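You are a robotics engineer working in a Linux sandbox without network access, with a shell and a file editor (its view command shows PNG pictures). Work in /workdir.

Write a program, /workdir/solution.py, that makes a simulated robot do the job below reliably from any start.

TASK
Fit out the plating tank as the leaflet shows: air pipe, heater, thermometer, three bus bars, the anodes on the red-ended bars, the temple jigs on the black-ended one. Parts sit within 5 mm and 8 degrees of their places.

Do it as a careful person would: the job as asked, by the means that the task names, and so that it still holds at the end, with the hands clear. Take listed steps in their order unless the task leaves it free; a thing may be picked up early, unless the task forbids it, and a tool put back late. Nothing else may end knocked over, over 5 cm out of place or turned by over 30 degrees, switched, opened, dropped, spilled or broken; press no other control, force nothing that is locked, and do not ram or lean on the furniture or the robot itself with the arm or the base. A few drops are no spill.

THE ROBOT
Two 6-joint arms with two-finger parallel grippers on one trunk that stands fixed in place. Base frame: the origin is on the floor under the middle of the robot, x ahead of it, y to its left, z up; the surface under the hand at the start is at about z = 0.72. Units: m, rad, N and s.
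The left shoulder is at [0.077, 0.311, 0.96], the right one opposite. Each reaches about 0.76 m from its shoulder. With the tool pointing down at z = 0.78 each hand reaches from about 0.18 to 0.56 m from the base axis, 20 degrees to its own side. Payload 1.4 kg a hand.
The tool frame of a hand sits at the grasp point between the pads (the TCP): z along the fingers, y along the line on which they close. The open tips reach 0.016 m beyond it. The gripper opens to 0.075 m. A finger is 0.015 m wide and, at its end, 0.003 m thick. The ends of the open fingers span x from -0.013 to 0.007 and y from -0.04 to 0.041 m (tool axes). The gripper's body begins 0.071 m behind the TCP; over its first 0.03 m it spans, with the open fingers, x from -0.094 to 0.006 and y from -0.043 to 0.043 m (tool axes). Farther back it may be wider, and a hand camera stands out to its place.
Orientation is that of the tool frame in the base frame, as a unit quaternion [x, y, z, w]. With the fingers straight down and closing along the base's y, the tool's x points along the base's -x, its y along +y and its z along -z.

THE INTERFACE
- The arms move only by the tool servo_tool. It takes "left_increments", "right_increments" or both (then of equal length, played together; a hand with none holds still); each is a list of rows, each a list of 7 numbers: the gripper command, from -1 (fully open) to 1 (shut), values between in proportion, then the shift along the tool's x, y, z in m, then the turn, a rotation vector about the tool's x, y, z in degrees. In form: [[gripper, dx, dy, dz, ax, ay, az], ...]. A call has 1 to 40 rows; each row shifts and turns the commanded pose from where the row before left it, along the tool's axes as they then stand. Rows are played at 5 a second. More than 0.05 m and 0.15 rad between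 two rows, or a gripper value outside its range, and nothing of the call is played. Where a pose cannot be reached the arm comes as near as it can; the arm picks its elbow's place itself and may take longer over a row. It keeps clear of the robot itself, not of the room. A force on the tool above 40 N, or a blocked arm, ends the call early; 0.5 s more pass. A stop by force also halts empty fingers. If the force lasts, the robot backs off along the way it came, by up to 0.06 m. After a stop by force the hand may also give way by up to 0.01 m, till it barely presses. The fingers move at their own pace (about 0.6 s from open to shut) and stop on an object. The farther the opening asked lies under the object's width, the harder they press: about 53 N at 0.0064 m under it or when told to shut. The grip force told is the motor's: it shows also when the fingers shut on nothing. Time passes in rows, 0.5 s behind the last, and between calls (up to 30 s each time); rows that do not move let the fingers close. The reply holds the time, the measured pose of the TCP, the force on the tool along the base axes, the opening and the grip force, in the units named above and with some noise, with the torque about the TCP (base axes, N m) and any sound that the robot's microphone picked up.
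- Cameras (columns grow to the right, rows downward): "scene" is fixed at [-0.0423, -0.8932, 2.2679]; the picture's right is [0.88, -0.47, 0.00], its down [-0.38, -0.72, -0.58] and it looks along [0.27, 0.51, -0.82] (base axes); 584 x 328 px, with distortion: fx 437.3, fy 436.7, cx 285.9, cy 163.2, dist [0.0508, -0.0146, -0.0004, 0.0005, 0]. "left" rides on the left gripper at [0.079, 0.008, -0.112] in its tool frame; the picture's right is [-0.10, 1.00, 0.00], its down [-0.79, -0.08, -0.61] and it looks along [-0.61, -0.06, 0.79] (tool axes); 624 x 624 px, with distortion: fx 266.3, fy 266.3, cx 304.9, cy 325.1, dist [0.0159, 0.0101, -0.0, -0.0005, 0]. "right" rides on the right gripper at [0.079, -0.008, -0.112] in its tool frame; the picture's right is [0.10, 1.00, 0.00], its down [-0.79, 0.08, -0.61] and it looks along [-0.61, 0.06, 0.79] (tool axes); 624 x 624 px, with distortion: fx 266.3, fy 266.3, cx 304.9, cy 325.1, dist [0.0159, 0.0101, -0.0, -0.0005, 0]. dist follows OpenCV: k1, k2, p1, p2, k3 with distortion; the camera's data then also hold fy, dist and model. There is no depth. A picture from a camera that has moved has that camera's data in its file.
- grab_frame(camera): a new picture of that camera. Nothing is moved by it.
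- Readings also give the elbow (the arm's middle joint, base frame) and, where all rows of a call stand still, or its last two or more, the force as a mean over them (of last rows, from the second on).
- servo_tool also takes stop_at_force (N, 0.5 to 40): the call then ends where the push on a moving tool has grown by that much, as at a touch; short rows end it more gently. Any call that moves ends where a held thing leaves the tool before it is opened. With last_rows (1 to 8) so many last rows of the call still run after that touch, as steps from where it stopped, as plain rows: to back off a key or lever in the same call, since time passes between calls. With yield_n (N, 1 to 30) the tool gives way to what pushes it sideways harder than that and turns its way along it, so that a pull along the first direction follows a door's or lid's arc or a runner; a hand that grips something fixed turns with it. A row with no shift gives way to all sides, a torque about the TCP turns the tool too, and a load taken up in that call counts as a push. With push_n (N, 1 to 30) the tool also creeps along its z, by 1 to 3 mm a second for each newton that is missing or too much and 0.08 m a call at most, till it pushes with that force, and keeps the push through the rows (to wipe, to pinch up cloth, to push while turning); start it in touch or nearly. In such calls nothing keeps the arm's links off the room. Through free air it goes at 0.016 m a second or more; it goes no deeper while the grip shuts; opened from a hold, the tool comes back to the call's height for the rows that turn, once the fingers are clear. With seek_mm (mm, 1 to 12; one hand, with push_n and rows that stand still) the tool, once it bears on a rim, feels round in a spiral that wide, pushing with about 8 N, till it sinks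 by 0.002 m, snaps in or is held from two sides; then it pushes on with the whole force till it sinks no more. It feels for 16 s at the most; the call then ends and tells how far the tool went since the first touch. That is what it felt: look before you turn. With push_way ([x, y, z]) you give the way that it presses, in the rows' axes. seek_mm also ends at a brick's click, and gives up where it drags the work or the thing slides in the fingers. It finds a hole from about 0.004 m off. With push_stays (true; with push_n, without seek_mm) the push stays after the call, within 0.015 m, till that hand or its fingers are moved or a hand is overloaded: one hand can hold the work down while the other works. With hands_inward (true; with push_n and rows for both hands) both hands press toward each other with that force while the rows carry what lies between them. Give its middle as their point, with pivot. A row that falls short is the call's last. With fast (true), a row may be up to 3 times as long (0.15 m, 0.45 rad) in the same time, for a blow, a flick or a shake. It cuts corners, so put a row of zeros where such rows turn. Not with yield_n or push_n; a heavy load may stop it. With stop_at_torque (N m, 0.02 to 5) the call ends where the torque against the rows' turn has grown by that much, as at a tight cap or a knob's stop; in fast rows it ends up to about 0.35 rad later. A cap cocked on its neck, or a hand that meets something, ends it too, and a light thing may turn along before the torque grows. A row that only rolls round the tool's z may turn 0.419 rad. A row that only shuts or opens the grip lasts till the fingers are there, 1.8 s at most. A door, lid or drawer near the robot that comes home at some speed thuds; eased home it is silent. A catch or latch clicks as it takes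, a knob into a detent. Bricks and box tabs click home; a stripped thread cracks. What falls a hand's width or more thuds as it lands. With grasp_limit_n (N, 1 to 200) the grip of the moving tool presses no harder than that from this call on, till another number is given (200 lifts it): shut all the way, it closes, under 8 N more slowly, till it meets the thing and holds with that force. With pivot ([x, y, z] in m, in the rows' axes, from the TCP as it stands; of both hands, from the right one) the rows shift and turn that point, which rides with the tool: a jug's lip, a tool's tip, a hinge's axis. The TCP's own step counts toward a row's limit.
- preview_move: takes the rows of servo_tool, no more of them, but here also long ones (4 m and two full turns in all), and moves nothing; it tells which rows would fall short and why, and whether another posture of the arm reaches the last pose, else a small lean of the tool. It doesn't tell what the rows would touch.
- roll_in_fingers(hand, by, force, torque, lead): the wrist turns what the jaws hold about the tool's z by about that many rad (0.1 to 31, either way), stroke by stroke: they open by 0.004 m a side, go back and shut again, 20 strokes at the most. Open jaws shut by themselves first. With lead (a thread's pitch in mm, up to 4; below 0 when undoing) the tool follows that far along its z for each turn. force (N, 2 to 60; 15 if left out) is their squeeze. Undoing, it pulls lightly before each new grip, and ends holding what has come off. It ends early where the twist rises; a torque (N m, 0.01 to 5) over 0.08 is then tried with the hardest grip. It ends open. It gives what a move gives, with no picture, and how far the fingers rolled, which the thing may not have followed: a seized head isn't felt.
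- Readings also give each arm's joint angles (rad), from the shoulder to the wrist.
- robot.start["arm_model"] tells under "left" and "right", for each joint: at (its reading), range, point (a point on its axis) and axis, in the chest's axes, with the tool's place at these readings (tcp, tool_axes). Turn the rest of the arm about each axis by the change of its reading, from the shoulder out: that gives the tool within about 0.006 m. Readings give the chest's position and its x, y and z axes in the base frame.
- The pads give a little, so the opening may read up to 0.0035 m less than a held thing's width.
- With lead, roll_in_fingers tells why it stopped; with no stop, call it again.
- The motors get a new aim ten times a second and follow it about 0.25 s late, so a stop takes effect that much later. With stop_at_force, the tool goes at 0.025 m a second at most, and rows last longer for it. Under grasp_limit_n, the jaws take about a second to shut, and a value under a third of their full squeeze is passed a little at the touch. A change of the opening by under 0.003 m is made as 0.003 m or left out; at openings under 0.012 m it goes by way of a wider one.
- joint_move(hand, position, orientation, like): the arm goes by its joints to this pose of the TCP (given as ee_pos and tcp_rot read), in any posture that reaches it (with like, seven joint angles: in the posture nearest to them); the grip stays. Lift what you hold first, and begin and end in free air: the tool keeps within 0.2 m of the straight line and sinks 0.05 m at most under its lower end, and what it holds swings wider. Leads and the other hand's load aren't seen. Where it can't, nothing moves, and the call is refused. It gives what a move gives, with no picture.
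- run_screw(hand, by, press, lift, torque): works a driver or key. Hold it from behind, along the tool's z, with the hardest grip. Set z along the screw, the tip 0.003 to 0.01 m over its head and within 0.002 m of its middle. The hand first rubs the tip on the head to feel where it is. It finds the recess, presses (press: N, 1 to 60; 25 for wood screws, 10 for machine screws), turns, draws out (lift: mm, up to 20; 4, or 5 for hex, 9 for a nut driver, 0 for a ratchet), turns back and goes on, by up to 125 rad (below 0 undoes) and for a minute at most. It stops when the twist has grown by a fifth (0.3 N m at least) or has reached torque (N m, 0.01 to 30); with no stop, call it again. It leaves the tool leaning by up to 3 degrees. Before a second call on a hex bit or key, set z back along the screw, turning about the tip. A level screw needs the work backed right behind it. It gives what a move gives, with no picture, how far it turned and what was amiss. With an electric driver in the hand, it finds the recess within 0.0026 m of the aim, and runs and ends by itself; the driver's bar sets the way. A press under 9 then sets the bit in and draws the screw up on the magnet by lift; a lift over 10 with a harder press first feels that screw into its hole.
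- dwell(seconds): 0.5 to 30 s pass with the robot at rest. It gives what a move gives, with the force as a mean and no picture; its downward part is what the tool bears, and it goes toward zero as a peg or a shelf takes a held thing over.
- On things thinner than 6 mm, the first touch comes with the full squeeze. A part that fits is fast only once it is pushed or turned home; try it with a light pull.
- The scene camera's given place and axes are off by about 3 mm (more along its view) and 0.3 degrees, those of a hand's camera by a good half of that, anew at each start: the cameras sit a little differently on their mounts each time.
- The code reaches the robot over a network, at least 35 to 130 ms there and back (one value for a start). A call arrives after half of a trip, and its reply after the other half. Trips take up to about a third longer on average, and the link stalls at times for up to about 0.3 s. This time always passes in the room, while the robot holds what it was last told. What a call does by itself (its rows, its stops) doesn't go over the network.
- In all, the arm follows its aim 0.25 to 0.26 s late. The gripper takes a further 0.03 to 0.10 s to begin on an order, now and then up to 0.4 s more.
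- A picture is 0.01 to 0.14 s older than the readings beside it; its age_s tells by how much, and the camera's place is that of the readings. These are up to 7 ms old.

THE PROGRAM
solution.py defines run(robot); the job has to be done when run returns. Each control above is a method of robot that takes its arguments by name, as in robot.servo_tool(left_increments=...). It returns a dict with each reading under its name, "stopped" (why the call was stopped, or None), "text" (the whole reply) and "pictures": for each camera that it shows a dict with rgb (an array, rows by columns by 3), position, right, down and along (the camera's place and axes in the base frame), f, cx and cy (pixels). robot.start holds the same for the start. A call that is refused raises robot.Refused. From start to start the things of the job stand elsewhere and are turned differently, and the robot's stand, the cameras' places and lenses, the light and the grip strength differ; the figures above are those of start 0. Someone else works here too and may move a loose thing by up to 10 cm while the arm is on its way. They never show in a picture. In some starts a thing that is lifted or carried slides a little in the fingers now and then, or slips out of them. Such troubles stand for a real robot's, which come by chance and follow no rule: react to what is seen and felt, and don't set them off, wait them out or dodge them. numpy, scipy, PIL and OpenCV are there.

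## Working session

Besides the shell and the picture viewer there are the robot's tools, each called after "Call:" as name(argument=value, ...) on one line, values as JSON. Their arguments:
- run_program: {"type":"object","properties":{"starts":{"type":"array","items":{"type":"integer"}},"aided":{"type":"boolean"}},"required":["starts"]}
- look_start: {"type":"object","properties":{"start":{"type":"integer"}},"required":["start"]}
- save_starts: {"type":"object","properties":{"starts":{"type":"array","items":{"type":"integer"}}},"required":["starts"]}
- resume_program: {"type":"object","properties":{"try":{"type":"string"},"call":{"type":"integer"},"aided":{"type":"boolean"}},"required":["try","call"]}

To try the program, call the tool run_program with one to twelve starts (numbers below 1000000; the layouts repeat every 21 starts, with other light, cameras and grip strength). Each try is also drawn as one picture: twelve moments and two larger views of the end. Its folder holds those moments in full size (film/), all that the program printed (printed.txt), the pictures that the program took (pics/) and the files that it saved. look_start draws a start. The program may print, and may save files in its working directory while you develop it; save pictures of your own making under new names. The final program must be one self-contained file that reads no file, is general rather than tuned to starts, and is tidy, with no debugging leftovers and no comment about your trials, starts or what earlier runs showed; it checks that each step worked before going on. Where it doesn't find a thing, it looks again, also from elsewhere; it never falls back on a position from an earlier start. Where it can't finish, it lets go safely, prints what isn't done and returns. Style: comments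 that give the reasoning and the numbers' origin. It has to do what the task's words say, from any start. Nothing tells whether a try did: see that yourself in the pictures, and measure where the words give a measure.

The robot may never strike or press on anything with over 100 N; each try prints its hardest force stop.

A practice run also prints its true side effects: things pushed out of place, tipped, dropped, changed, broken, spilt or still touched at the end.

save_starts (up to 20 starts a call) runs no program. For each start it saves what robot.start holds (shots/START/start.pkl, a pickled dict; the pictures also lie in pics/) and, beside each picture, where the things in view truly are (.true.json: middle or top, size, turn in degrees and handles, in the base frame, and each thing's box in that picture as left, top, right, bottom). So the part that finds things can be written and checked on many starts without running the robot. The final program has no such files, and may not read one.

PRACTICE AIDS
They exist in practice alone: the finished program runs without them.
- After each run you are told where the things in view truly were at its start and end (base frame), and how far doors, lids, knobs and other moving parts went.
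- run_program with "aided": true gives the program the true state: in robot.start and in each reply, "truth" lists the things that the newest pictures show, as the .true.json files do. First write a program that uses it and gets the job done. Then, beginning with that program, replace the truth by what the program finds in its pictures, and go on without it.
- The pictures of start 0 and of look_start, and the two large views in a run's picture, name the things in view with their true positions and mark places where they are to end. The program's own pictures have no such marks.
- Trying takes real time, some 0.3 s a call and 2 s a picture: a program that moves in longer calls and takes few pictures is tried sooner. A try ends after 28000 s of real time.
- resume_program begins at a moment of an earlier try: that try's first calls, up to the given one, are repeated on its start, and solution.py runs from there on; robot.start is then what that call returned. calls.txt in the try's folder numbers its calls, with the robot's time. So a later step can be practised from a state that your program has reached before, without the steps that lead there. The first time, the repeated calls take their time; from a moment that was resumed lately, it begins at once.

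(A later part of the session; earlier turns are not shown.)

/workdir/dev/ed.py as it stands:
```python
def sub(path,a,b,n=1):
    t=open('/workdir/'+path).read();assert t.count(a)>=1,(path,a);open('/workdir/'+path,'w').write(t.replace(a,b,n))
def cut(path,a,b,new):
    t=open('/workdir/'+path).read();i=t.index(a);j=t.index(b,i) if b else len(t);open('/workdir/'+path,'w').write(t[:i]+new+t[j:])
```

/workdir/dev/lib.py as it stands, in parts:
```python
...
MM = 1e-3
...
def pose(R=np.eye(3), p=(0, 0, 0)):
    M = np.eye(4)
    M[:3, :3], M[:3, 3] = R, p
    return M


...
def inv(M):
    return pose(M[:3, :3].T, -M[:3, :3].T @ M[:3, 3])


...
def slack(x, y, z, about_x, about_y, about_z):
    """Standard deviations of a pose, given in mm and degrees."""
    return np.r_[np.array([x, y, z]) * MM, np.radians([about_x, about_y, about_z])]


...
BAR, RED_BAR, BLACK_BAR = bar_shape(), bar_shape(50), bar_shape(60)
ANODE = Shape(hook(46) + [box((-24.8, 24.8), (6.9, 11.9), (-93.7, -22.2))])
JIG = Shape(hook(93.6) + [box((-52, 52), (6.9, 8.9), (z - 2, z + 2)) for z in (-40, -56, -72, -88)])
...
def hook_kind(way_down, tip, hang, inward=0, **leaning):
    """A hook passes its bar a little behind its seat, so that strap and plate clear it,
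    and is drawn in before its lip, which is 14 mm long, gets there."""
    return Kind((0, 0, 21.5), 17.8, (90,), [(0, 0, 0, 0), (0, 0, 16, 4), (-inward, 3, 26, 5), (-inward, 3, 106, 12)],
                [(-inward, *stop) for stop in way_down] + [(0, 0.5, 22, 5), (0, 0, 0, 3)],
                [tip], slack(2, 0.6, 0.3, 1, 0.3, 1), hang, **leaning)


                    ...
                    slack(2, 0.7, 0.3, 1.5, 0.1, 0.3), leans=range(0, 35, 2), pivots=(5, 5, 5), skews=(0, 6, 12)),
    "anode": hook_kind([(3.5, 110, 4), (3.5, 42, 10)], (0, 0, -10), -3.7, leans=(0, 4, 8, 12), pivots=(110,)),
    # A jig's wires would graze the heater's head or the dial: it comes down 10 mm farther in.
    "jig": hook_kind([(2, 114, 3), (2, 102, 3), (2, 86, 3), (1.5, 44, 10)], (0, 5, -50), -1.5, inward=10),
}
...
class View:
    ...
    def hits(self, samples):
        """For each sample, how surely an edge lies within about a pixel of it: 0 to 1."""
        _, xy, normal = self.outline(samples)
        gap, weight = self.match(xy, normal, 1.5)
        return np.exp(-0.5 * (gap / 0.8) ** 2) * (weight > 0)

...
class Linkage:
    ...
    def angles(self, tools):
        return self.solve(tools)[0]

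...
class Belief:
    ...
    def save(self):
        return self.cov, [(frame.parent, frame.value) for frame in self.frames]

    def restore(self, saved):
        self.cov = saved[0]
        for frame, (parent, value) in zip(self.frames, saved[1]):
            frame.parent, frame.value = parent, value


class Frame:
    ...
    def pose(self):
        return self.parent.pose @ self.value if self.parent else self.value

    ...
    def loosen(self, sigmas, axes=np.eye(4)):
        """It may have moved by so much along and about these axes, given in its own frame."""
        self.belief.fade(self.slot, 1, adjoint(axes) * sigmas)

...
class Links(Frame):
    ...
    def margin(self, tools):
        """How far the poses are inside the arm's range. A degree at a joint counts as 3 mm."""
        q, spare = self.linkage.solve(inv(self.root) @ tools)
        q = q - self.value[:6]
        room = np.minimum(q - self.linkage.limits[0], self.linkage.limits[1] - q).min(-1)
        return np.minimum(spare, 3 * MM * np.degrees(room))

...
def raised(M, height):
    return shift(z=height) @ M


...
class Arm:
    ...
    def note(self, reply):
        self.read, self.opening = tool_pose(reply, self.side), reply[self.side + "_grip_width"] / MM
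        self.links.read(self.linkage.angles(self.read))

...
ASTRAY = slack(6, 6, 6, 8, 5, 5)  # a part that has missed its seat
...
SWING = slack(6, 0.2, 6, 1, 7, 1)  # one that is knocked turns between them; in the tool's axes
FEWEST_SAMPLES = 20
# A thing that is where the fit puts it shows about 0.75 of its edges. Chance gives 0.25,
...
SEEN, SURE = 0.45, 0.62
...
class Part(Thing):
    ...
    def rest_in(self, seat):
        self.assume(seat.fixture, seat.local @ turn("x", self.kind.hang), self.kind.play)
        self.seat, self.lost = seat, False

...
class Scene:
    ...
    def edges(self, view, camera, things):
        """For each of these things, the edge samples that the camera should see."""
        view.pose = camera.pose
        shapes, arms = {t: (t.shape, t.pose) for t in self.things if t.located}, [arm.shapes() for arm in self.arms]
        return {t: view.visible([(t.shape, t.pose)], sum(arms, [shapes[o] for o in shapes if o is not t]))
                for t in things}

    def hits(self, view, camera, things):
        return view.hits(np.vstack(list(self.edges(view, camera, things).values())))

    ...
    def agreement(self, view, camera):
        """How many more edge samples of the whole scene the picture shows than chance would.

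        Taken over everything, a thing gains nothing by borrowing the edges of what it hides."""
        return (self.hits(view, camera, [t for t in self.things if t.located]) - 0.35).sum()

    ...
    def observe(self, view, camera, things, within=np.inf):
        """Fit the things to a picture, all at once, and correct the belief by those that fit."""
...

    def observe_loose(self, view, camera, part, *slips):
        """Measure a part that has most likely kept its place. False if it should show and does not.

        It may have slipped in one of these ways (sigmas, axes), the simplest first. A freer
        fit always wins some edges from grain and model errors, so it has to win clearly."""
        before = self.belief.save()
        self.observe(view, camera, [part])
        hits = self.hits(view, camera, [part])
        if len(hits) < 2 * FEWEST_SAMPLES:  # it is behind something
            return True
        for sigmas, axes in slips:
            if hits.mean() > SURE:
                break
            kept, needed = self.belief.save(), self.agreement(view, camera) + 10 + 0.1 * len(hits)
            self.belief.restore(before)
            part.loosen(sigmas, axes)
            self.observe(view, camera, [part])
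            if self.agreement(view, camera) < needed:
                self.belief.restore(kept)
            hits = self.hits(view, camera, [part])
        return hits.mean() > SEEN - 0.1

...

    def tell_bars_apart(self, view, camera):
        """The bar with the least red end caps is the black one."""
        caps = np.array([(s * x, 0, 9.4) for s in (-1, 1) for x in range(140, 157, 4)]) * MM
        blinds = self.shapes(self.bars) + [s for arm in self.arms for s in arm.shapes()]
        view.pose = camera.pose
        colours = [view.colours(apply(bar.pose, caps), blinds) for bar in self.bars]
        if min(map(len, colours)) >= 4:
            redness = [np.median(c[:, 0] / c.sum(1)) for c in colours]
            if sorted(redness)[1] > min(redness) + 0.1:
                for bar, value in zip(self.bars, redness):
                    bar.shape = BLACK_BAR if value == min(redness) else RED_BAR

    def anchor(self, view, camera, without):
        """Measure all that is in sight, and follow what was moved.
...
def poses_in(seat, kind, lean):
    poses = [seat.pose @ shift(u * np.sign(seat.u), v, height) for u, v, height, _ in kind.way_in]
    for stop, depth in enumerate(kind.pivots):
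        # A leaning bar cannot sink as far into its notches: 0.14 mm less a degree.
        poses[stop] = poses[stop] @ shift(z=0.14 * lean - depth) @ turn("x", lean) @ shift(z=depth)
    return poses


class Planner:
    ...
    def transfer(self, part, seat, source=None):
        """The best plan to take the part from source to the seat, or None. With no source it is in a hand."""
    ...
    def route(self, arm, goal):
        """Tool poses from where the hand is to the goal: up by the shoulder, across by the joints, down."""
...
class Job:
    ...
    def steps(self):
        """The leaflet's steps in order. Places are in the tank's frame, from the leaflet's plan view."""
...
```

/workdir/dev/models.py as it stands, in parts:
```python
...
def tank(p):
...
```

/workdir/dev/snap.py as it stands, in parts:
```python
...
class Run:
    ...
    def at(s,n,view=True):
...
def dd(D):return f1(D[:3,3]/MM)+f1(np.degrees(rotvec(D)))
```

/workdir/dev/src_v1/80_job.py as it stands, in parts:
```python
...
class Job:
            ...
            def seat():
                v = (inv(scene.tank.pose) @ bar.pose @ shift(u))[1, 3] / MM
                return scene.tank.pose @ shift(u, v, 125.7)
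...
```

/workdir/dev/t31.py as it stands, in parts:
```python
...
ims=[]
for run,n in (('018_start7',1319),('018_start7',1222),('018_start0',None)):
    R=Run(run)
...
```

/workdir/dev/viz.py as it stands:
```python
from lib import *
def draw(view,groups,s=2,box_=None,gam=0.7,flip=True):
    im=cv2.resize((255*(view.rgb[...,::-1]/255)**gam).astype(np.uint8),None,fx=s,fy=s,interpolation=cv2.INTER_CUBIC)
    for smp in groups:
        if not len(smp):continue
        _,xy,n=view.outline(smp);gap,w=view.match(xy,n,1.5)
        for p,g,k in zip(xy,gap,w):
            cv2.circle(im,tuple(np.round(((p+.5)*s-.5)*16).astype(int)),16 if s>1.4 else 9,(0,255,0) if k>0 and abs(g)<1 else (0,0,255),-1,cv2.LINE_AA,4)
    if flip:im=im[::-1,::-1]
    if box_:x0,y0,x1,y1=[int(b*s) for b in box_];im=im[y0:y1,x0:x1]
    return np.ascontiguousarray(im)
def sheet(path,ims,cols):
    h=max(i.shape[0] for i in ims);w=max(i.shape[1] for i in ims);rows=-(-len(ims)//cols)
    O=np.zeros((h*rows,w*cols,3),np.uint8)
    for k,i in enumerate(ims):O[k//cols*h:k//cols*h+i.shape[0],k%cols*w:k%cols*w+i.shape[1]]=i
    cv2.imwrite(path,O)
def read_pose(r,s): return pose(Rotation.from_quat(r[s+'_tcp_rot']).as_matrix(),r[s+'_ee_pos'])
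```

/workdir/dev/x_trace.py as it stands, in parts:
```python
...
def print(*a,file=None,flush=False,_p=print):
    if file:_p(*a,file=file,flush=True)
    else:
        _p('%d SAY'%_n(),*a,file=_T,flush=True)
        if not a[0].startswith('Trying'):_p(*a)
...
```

View /workdir/v/a.png

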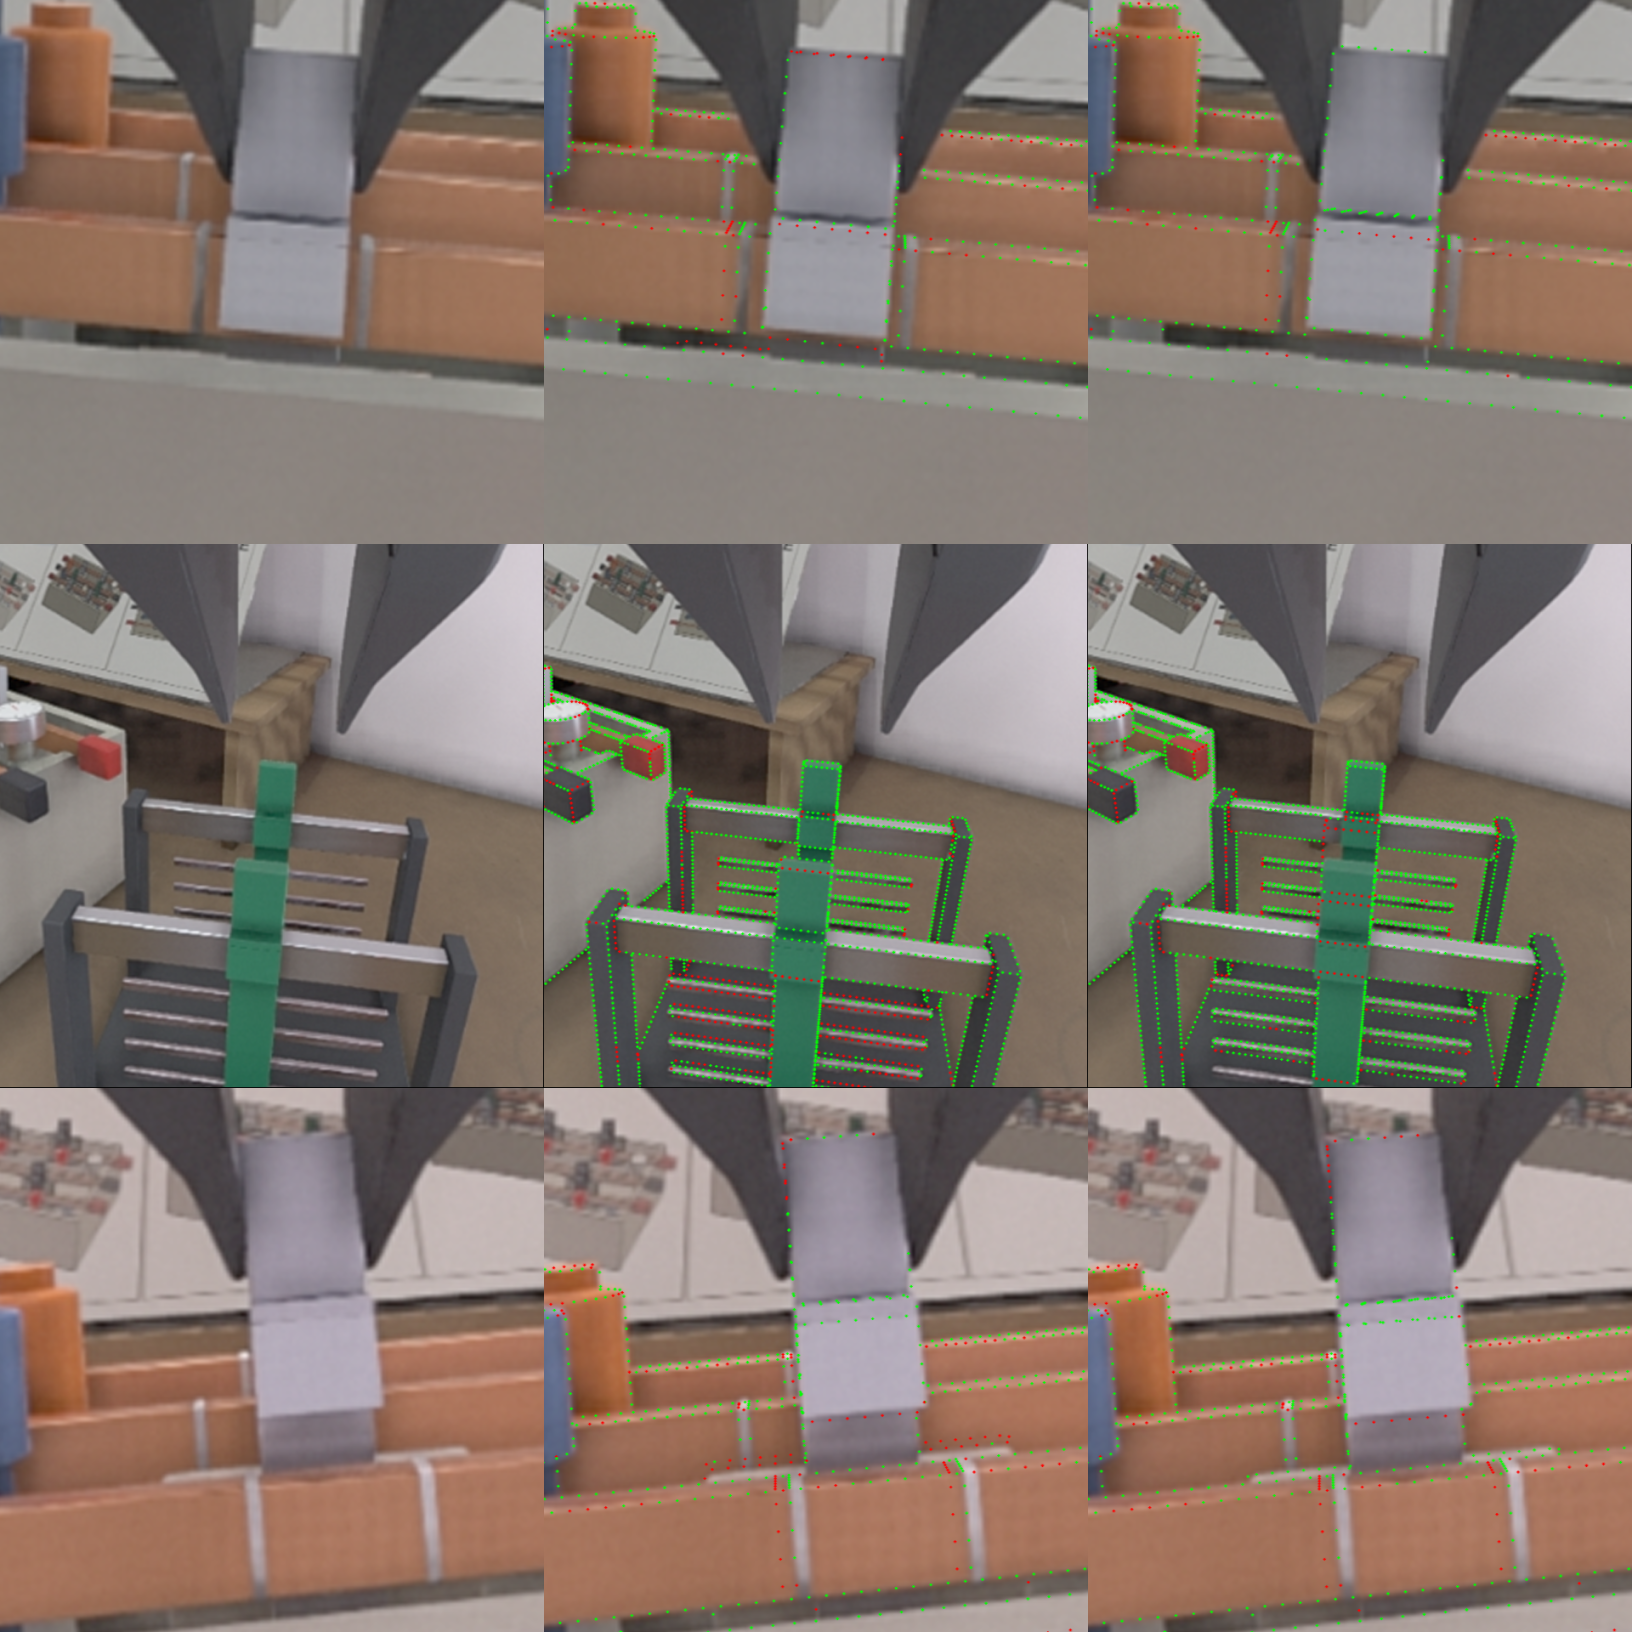

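```bash
cd /workdir && python3 - <<'P'
import sys;sys.path.insert(0,'dev')
from ed import *
sub('src/20_models.py','(6.9, 11.9), (-93.7, -22.2)','(6.9, 11.9), (-93.8, -24)')
cut('src/60_scene.py','    def observe_loose','    def tell_bars_apart','''    def observe_loose(self, view, camera, part, likely, unlikely):
        """Measure a part that has most likely kept its place. False if it should show and does not.

        likely and unlikely are (change to the belief, share of the part's edges that it has to
        win): a freer fit always wins some from grain and model errors. The unlikely change
        is tried only if the part's fit is poor without it."""
        def outcome(change, share):
            self.belief.restore(before)
            change()
            self.observe(view, camera, [part])
            merit = self.agreement(view, camera) - share * (count + 100)
            return merit, self.hits(view, camera, [part]), self.belief.save()

        before, count = self.belief.save(), len(self.hits(view, camera, [part]))
        if count < 2 * FEWEST_SAMPLES:  # it is behind something
            return True
        best = max((outcome(*option) for option in [(lambda: None, 0), *likely]), key=lambda result: result[0])
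        if best[1].sum() < SURE * len(best[1]):
            best = max(best, outcome(*unlikely), key=lambda result: result[0])
        self.belief.restore(best[2])
        return best[1].sum() > (SEEN - 0.1) * len(best[1])

    def observe_resting(self, view, camera, part):
        """Distant pictures may have led the fit astray, so it is also tried afresh from the seat."""
        return self.observe_loose(view, camera, part, [(lambda: part.rest_in(part.seat), 0.02)],
                                  (lambda: part.loosen(ASTRAY), 0.1))

    def observe_held(self, view, arm):
        """A part that slips sinks between the pads; one that touches something swings about them."""
        part, tool = arm.held, inv(arm.held.value)
        likely = [(lambda: part.loosen(slack(0.5, 0.5, 9, 1, 1, 0.3), pose(p=tool[:3, 3])), 0.07),
                  (lambda: part.loosen(slack(0.7, 0.1, 0.7, 0.3, 4, 0.3), tool), 0.06)]
        return self.observe_loose(view, arm.camera, part, likely,
                                  (lambda: part.loosen(slack(7, 0.2, 7, 1, 8, 1), tool), 0.13))

''')
cut('src/60_scene.py','SLIDE =','FEWEST_SAMPLES =','')
sub('src/25_kinds.py','(0, 0, -10), -3.7','(0, 0, -10), -4')
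sub('src/25_kinds.py','(0, 5, -50), -1.5','(0, 5, -50), -2.2')
sub('src/25_kinds.py','slack(2, 0.6, 0.3, 1, 0.3, 1)','slack(2, 0.6, 0.3, 1.3, 0.3, 1)')
P
bash dev/build.sh; cat > dev/t36.py <<'P'
from snap import *
R=Run('018_start2');j,arm=R.at(835,False);arm.note(R.calls[837][2]);S=j.scene;p=arm.held
print('part in tank',dd(inv(S.tank.pose)@p.pose),'margin',arm.links.margin(arm.hand.pose)/MM,np.degrees(arm.linkage.angles(inv(arm.links.root)@arm.hand.pose)))
st=[s for s in j.steps() if s.part is p][0];pl=j.planner.transfer(p,st.spare_seats[0]);goal=raised(poses_in(pl.seat,p.kind,pl.lean)[0]@inv(p.value),12)
import lib
oc=lib.clearance;log=[]
def cl(a,b,e=.02):
    r=oc(a,b,e)
    if len(a)>4:log.append((dd(inv(S.tank.pose)@a[-1][1]),round(r/MM,1)))
    return r
lib.clearance=cl
try:j.planner.route(arm,goal)
except Exception as e:print(e)
for l in log[:30]:print(*l)
P
python3 dev/t36.py; (time bash dev/seqall.sh b 018_start{0,2,4,5,7,8,10,12}; python3 dev/seqstat.py b) > m/b.out 2>&1 &
```

```text
part in tank [-50.6 44.8 260.6][6.4 -1.1 0.3] margin 0.6772994270989319 [-39.46026672 -24.34350827   5.87185501  54.10536527  38.57696721
 -24.97954785]
[-50.6 44.8 260.6][6.4 -1.1 0.3] 25.0
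[-50.0 -44.2 247.7][-0.0 0.0 -0.0] 25.0
[-57.3 30.9 221.7][1.9 3.0 0.1] 1.5
[-55.6 25.2 224.4][1.7 2.7 0.1] 5.7
[-54.0 19.4 227.0][1.6 2.4 0.1] 11.6
[-52.7 13.5 229.5][1.4 2.2 0.1] 17.3
[-51.5 7.5 232.0][1.3 1.9 0.1] 12.9
[-50.6 1.3 234.3][1.1 1.7 0.1] 14.0
[-49.9 -4.9 236.5][0.9 1.4 0.0] 16.4
[-49.4 -11.3 238.7][0.8 1.2 0.0] 18.8
[-49.1 -17.7 240.7][0.6 0.9 0.0] 21.0
[-49.0 -24.2 242.6][0.5 0.7 0.0] 23.1
[-49.1 -30.8 244.4][0.3 0.5 0.0] 24.7
[-49.5 -37.5 246.1][0.2 0.2 0.0] 25.0
[-50.0 -44.2 247.7][-0.0 0.0 0.0] 25.0
[-57.3 30.9 221.7][1.9 3.0 0.1] 1.5
[-55.6 25.2 224.4][1.7 2.7 0.1] 5.7
[-54.0 19.4 227.0][1.6 2.4 0.1] 11.6
[-52.7 13.5 229.5][1.4 2.2 0.1] 17.3
[-51.5 7.5 232.0][1.3 1.9 0.1] 12.9
[-50.6 1.3 234.3][1.1 1.7 0.1] 14.0
[-49.9 -4.9 236.5][0.9 1.4 0.0] 16.4
[-49.4 -11.3 238.7][0.8 1.2 0.0] 18.8
[-49.1 -17.7 240.7][0.6 0.9 0.0] 21.0
[-49.0 -24.2 242.6][0.5 0.7 0.0] 23.1
[-49.1 -30.8 244.4][0.3 0.5 0.0] 24.7
[-49.5 -37.5 246.1][0.2 0.2 0.0] 25.0
[-50.0 -44.2 247.7][-0.0 0.0 0.0] 25.0
[-57.3 30.9 221.7][1.9 3.0 0.1] 1.5
[-55.6 25.2 224.4][1.7 2.7 0.1] 5.7
```

```bash
cd /workdir && cat dev/t22.py dev/layouts.py; sleep 420; cat m/b.out
```

```text
# plans on all layouts, ideal world
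import sys,time;sys.path.insert(0,'dev')
from lib import *;from layouts import *
class R:pass
K=[0]
def desc(p):
    z=p.grip[:3,2];return '%s%3d/%2d/%2d:%2d'%(p.arm.side[0],np.degrees(np.arctan2(z[1],z[0]))%360+.5,np.degrees(np.arccos(-z[2]))+.5,p.lean+100*p.skew,1e3*p.arm.links.margin(np.array(poses_in(p.seat,K[0].kind,p.lean))@p.grip).min())
def world(i):
    r=R();r.start=start(i);J=Job(r);S=J.scene;W=layout(i)
    for t,k in {S.tank:'tank',S.rest:'rest',S.anode_stand:'astand',S.jig_stand:'jstand',S.holder:'holder',S.pipe:'pipe'}.items():
        if k in W:t.value=W[k];t.lost=False
    for b,s in zip(S.bars,(RED_BAR,RED_BAR,BLACK_BAR)):b.shape=s
    return J
def dry(J):
    out=[];J.survey=lambda:None;J.withdraw=lambda a:None
    def pick(part,plan):K[0]=part;out.append(desc(plan));J.part=part
    def put(plan):J.part.rest_in(plan.seat)
    J.pick,J.put=pick,put
    inst=J.install
    def install(part,*a):
        if not part.located:out.append('?');return
        try:J.plan(part,a[0],[*(a[1] if len(a)>1 else []),part.home] if part.home else [])
        except Trouble:out.append('NONE-'+part.name);part.rest_in(a[0]);return
        inst(part,*a);out[-1]+='|'
    J.install=install;J.fit_out();return ''.join(out)
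if __name__=='__main__':
  for i in map(int,sys.argv[1:]):
    t0=time.time();print(i,dry(world(i)),'%.1fs'%(time.time()-t0))
import json,glob,pickle
from lib import *
def truth(i,root='shots'):
    T={}
    for cam in('scene','left','right'):
        for t in json.load(open(f'/workdir/{root}/{i}/pics/000_{cam}.true.json'))['things']:
            T.setdefault(t['name'],{})[tuple(t['centre'])]=t
    return {k:list(v.values()) for k,v in T.items()}
def layout(i,root='shots'):
    T=truth(i,root);W={}
    for k,n in dict(tank='plating tank',pipe='air pipe',rest='bar rest',holder='heater holder',jstand='jig stand',astand='anode stand').items():
        if n in T: t=T[n][0];W[k]=on_table(*t['centre'][:2],t['yaw'])
    if 'pipe' in W: W['pipe']=W['pipe']@shift(15.5,1.5)
    if 'astand' not in W and len(T.get('nickel anode',[]))==4:
        a=T['nickel anode'];c=np.mean([t['centre'] for t in a],0);W['astand']=on_table(*c[:2],a[0]['yaw'])@shift(0,-1)
    return W
def start(i,root='shots'): return pickle.load(open(f'/workdir/{root}/{i}/start.pkl','rb'))

real	6m42.871s
user	12m31.044s
sys	0m9.582s
air_pipe     audit tank n 14 sup 0.69 mean [-0.2  0.3  0.1 -0.2 -0.2] sd [0.5 0.4 0.1 0.1 0.4] max [1.3 0.9 0.3 0.3 0.8]
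air_pipe     held  tank n 42 sup 0.80 mean [ 0.1 -0.5 -0.1  0.1  0. ] sd [0.5 0.5 0.3 0.4 0.4] max [1.1 1.2 1.  0.9 1.1]
air_pipe     rest  tank n  8 sup 0.72 mean [-0.2  0.2  0.  -0.2  0.2] sd [0.5 0.7 0.1 0.3 0.4] max [0.9 1.5 0.1 0.9 0.8]
anode        audit tank n 56 sup 0.66 mean [-0.1 -0.2  0.3 -0.1  0. ] sd [0.5 0.4 0.1 0.2 0.4] max [1.2 1.  0.5 0.7 0.9]
anode        held  tank n245 sup 0.75 mean [-0.1  0.3 -0.1  0.1  0.1] sd [0.5 0.6 0.4 0.8 0.4] max [1.6 2.1 1.2 3.4 1.1]
anode        rest  tank n 73 sup 0.71 mean [-0.2  0.1  0.3  0.9 -0. ] sd [0.5 0.5 0.2 0.9 0.4] max [1.  1.3 0.6 2.3 0.9]
bus_bar      audit tank n 42 sup 0.80 mean [ 0.1  0.2  0.2 -1.8 -0.1] sd [0.5 0.4 0.1 0.6 0.3] max [1.  1.1 0.3 3.  0.6]
bus_bar      held  tank n120 sup 0.74 mean [-0.5  0.1 -0.   0.3 -0.1] sd [0.8 0.5 0.6 1.9 0.4] max [3.8 1.6 2.9 8.6 0.9]
bus_bar      rest  tank n 37 sup 0.81 mean [-0.1 -0.   0.7  0.2 -0.1] sd [1.3 0.5 1.4 3.7 0.4] max [ 3.9  0.9  5.3 12.3  0.8]
heater       audit tank n 14 sup 0.70 mean [-0.3  0.3  0.2 -0.2  1.7] sd [0.4 0.2 0.1 0.1 2.3] max [0.9 0.8 0.2 0.5 6.8]
heater       held  tank n 43 sup 0.75 mean [-0.  -0.2  0.1 -0.1  0.1] sd [0.4 0.6 0.3 0.4 0.4] max [1.1 1.3 0.7 0.9 1.4]
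heater       rest  tank n  8 sup 0.71 mean [ 0.4  0.5 -0.  -0.5  0.5] sd [0.6 0.4 0.1 0.2 1.4] max [1.4 1.1 0.2 0.8 3.2]
jig          audit tank n 28 sup 0.59 mean [-0.1 -0.3  0.1  0.  -0. ] sd [0.4 0.5 0.1 0.3 0.4] max [0.8 1.2 0.3 0.7 0.9]
jig          held  tank n147 sup 0.78 mean [-0.1 -0.5  0.1 -0.   0.1] sd [0.4 0.5 0.3 0.5 0.3] max [1.  1.6 1.5 0.9 0.8]
jig          rest  tank n 19 sup 0.77 mean [-0.2 -0.2  0.1  0.  -0.1] sd [0.4 0.5 0.1 0.3 0.4] max [0.6 1.2 0.3 0.6 0.9]
thermometer  audit tank n 14 sup 0.79 mean [-0.2 -0.4  1.8 -0.7  1. ] sd [0.6 0.4 0.  0.1 3.7] max [1.1 1.1 1.9 0.9 9.8]
thermometer  held  tank n 40 sup 0.71 mean [-0.   0.2  1.6  0.2  0.3] sd [0.4 0.7 0.3 0.5 0.6] max [0.9 1.5 2.4 1.1 2.5]
thermometer  rest  tank n  8 sup 0.67 mean [-0.4  0.5  1.6 -0.4 -0.1] sd [0.4 0.4 0.1 0.2 1.1] max [0.9 1.2 1.8 0.8 1.8]
run n part state where z ok N sup eu ev ez etilt eyaw moved turned
0 404 bus_bar held tank 56 1 182 0.76 -3.8 0.6 -0.4 -0.1 -0.6 0.1 0.2
0 463 bus_bar held away -98 1 179 0.75 -0.9 1.4 -0.4 2.0 -0.7 0.6 3.1
0 507 bus_bar rest tank -0 1 372 0.85 0.0 0.4 0.4 -3.2 0.4 2.3 3.3
10 311 bus_bar held away -67 1 206 0.79 -0.5 2.1 0.5 -1.4 0.3 12.0 1.8
10 543 bus_bar held tank 56 1 202 0.66 -1.1 -0.6 -2.9 -0.1 -0.6 0.5 0.3
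10 575 bus_bar rest tank -0 1 372 0.83 1.9 0.4 0.4 -3.8 0.1 2.8 3.9
12 238 thermometer held away 68 1 136 0.65 -0.9 2.1 1.1 1.3 -4.8 14.0 2.2
12 515 bus_bar held tank -0 1 193 0.76 0.7 0.6 1.2 8.4 0.2 2.7 3.5
12 525 bus_bar held tank 37 1 218 0.72 0.4 1.4 0.6 7.2 -0.6 0.3 7.1
12 605 bus_bar rest away -98 1 344 0.79 -2.4 1.4 -0.1 -4.1 0.4 1.8 3.9
12 649 bus_bar held tank 7 1 194 0.78 -0.9 0.0 -0.0 -0.3 0.3 0.2 3.7
12 711 bus_bar rest away -98 1 358 0.80 -2.9 2.1 -0.2 -4.6 0.3 2.3 4.1
12 755 bus_bar held tank 5 1 190 0.78 -2.0 -0.0 -0.0 -0.9 0.2 0.6 3.9
12 796 bus_bar rest tank -0 1 363 0.84 -1.9 0.4 0.3 -3.0 -0.2 0.6 3.1
12 1128 anode held away 107 1 241 0.75 0.2 1.5 -0.1 0.8 -0.6 2.0 5.6
12 1179 anode rest away 0 1 207 0.82 -0.3 0.6 -0.3 0.2 0.1 11.8 0.6
2 385 bus_bar held away -98 1 176 0.87 -1.2 0.4 -0.3 1.0 0.3 0.6 3.8
2 459 bus_bar rest away -98 1 372 0.82 1.3 1.4 -0.2 -4.4 0.3 1.9 3.8
2 509 bus_bar rest tank -0 1 365 0.72 2.2 0.5 0.4 -0.3 -0.2 2.6 0.3
2 635 anode rest tank 8 1 127 0.74 0.6 0.2 0.4 1.7 -0.0 3.0 0.7
2 663 anode held tank 9 1 99 0.76 -0.4 -2.1 -0.8 3.4 0.3 2.8 1.2
4 300 bus_bar held away -98 1 186 0.79 0.8 0.8 0.3 0.8 0.6 1.3 3.9
4 373 bus_bar held away -98 1 245 0.86 2.2 2.0 0.5 -3.5 0.2 3.5 2.4
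4 419 bus_bar rest tank -0 1 354 0.85 0.7 0.3 0.2 -0.0 -0.6 2.8 0.2
4 491 bus_bar rest tank -0 1 359 0.76 -0.3 0.6 0.3 -0.4 -0.5 2.6 0.5
4 1034 jig held away 1 1 608 0.85 0.5 0.6 -0.9 -0.5 0.2 2.7 0.3
5 339 bus_bar rest tank -0 1 359 0.76 -3.9 0.8 5.3 12.3 0.1 1.9 2.7
5 347 bus_bar rest tank -0 1 395 0.80 0.5 0.7 5.3 11.5 0.0 4.4 0.8
5 350 bus_bar rest tank -0 1 367 0.70 0.7 0.5 5.2 10.4 -0.0 0.3 1.1
5 361 bus_bar rest tank 4 1 338 0.85 -2.1 0.3 0.5 6.1 0.2 5.4 4.5
7 302 bus_bar held away -98 1 180 0.81 -0.5 0.5 0.0 1.4 -0.5 0.5 3.1
7 346 bus_bar rest tank -0 1 333 0.83 2.8 0.3 0.2 -0.3 -0.6 2.4 0.4
7 451 bus_bar held away -55 1 180 0.82 -0.8 0.5 0.4 1.0 0.3 0.7 4.6
7 1057 anode rest away 1 1 180 0.69 0.3 1.1 -1.2 1.0 0.3 12.1 1.6
7 1408 jig rest tank 8 1 131 0.73 -0.5 -0.0 0.2 0.4 -0.2 3.0 0.4
8 350 bus_bar rest tank -0 1 355 0.77 -0.5 0.2 0.2 -0.3 -0.1 2.6 0.3
8 491 bus_bar rest tank -0 1 372 0.84 0.3 0.9 0.4 -3.6 0.8 1.7 3.7
```

```bash
cd /workdir && cat m/seq_b_* | awk '$3=="bus_bar" && $4=="held" && $5=="tank" && $6>10 && $6<30 {printf "%s/%s sup %s e %s %s %s t %s y %s | ", $1,$2,$9,$10,$11,$12,$13,$14; if(++k%3==0)print ""}'; echo; grep -E "^0 (3[6-9]|4[0-3])[0-9] " m/seq_b_018_start0.txt;  cat > dev/t37.py <<'P'
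from snap import *
ims=[]
for run,n in (('018_start0',418),('018_start12',439),('018_start10',557)):
    R=Run(run);n=max(k for k in R.snaps if k<=n)
    j,arm=R.at(n);j.scene.anchor(j.view,arm.camera,())
    g=j.scene.edges(j.view,arm.camera,[t for t in j.scene.things if t.located]).values()
    b=(255,150,375,500);print(n)
    ims+=[draw(j.view,[],3.2,(250,180,350,520)),draw(j.view,g,3.2,(250,180,350,520))]
sheet('v/a.png',ims,6)
P
OMP_NUM_THREADS=1 python3 dev/t37.py
```

```text
0/351 sup 0.69 e -0.8 0.5 -0.1 t -0.8 y 0.1 | 0/419 sup 0.78 e -1.5 0.7 -0.5 t 0.2 y -0.0 | 0/490 sup 0.70 e 0.1 1.0 -0.1 t -0.7 y 0.3 | 
10/419 sup 0.68 e 0.2 -0.4 0.3 t 0.2 y -0.2 | 10/489 sup 0.80 e -0.8 -0.3 0.2 t 0.0 y -0.2 | 10/558 sup 0.65 e -0.9 -0.4 -1.9 t 0.5 y 0.0 | 
12/435 sup 0.70 e -0.0 -0.0 0.1 t 0.1 y 0.0 | 12/471 sup 0.72 e -0.1 -0.2 -0.0 t -0.1 y 0.1 | 12/543 sup 0.72 e 0.6 1.2 0.2 t 8.6 y -0.3 | 
12/639 sup 0.74 e -0.6 -0.4 0.2 t -0.7 y -0.3 | 12/673 sup 0.72 e -0.9 -0.2 -0.1 t 0.3 y 0.5 | 12/745 sup 0.75 e -1.7 0.7 0.1 t -0.5 y 0.2 | 
12/779 sup 0.73 e -1.2 0.3 0.1 t 0.7 y -0.4 | 2/340 sup 0.74 e -0.3 -0.4 0.6 t -0.4 y -0.3 | 2/421 sup 0.80 e -0.4 0.0 -0.3 t -0.5 y -0.4 | 
2/492 sup 0.78 e 0.0 0.3 -0.4 t 0.2 y -0.1 | 4/328 sup 0.73 e 0.7 0.4 0.7 t -0.1 y -0.7 | 4/401 sup 0.84 e -0.3 1.5 0.7 t 0.6 y -0.9 | 
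4/474 sup 0.73 e -0.1 0.4 -0.5 t -0.3 y -0.5 | 5/322 sup 0.76 e -0.7 -0.1 0.6 t -0.8 y -0.6 | 5/396 sup 0.79 e -1.7 -0.8 0.1 t 0.9 y -0.4 | 
5/469 sup 0.79 e -0.7 -0.7 0.6 t -0.5 y 0.0 | 5/543 sup 0.78 e -0.3 -0.9 -0.4 t 0.7 y 0.2 | 7/329 sup 0.75 e 0.7 -0.2 0.3 t -0.8 y -0.5 | 
7/399 sup 0.75 e -0.4 0.1 0.2 t 0.1 y -0.5 | 7/469 sup 0.71 e -0.9 -0.1 0.3 t -0.4 y -0.4 | 8/333 sup 0.67 e -0.7 0.2 0.6 t -0.0 y 0.4 | 
8/406 sup 0.76 e -0.8 0.4 -0.2 t -0.7 y -0.1 | 8/474 sup 0.71 e -0.7 0.2 -0.1 t 0.6 y 0.6 | 
0 360 bus_bar held tank 1 1 187 0.79 -0.3 0.4 0.3 -0.3 0.0 0.2 0.2
0 368 bus_bar rest tank -0 1 360 0.84 -1.8 0.1 0.2 -1.8 0.0 0.9 1.8
0 375 bus_bar rest away -98 1 307 0.86 -1.2 1.2 -0.0 -0.3 -0.5 0.1 0.0
0 378 bus_bar rest away -98 1 378 0.81 -1.2 1.3 -0.3 -2.3 -0.4 0.3 2.0
0 388 bus_bar rest away -98 1 339 0.72 -1.4 0.8 -0.3 -0.3 -0.5 0.4 2.6
0 392 bus_bar held away -98 1 183 0.77 -0.9 1.4 -0.7 -0.4 -0.4 1.4 1.0
0 400 bus_bar held away -53 1 182 0.75 -1.6 2.1 -1.0 0.3 0.1 0.5 0.8
0 404 bus_bar held tank 56 1 182 0.76 -3.8 0.6 -0.4 -0.1 -0.6 0.1 0.2
0 411 bus_bar held tank 45 1 181 0.76 -1.3 0.9 -0.7 0.3 0.0 0.2 0.1
0 419 bus_bar held tank 17 1 181 0.78 -1.5 0.7 -0.5 0.2 -0.0 0.2 0.1
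0 428 bus_bar held tank 1 1 181 0.81 -0.7 0.9 -0.7 0.1 -0.0 0.2 0.1
0 436 bus_bar rest tank -0 1 355 0.86 0.7 0.6 0.2 -0.7 0.1 0.7 0.5
411
435
550
```

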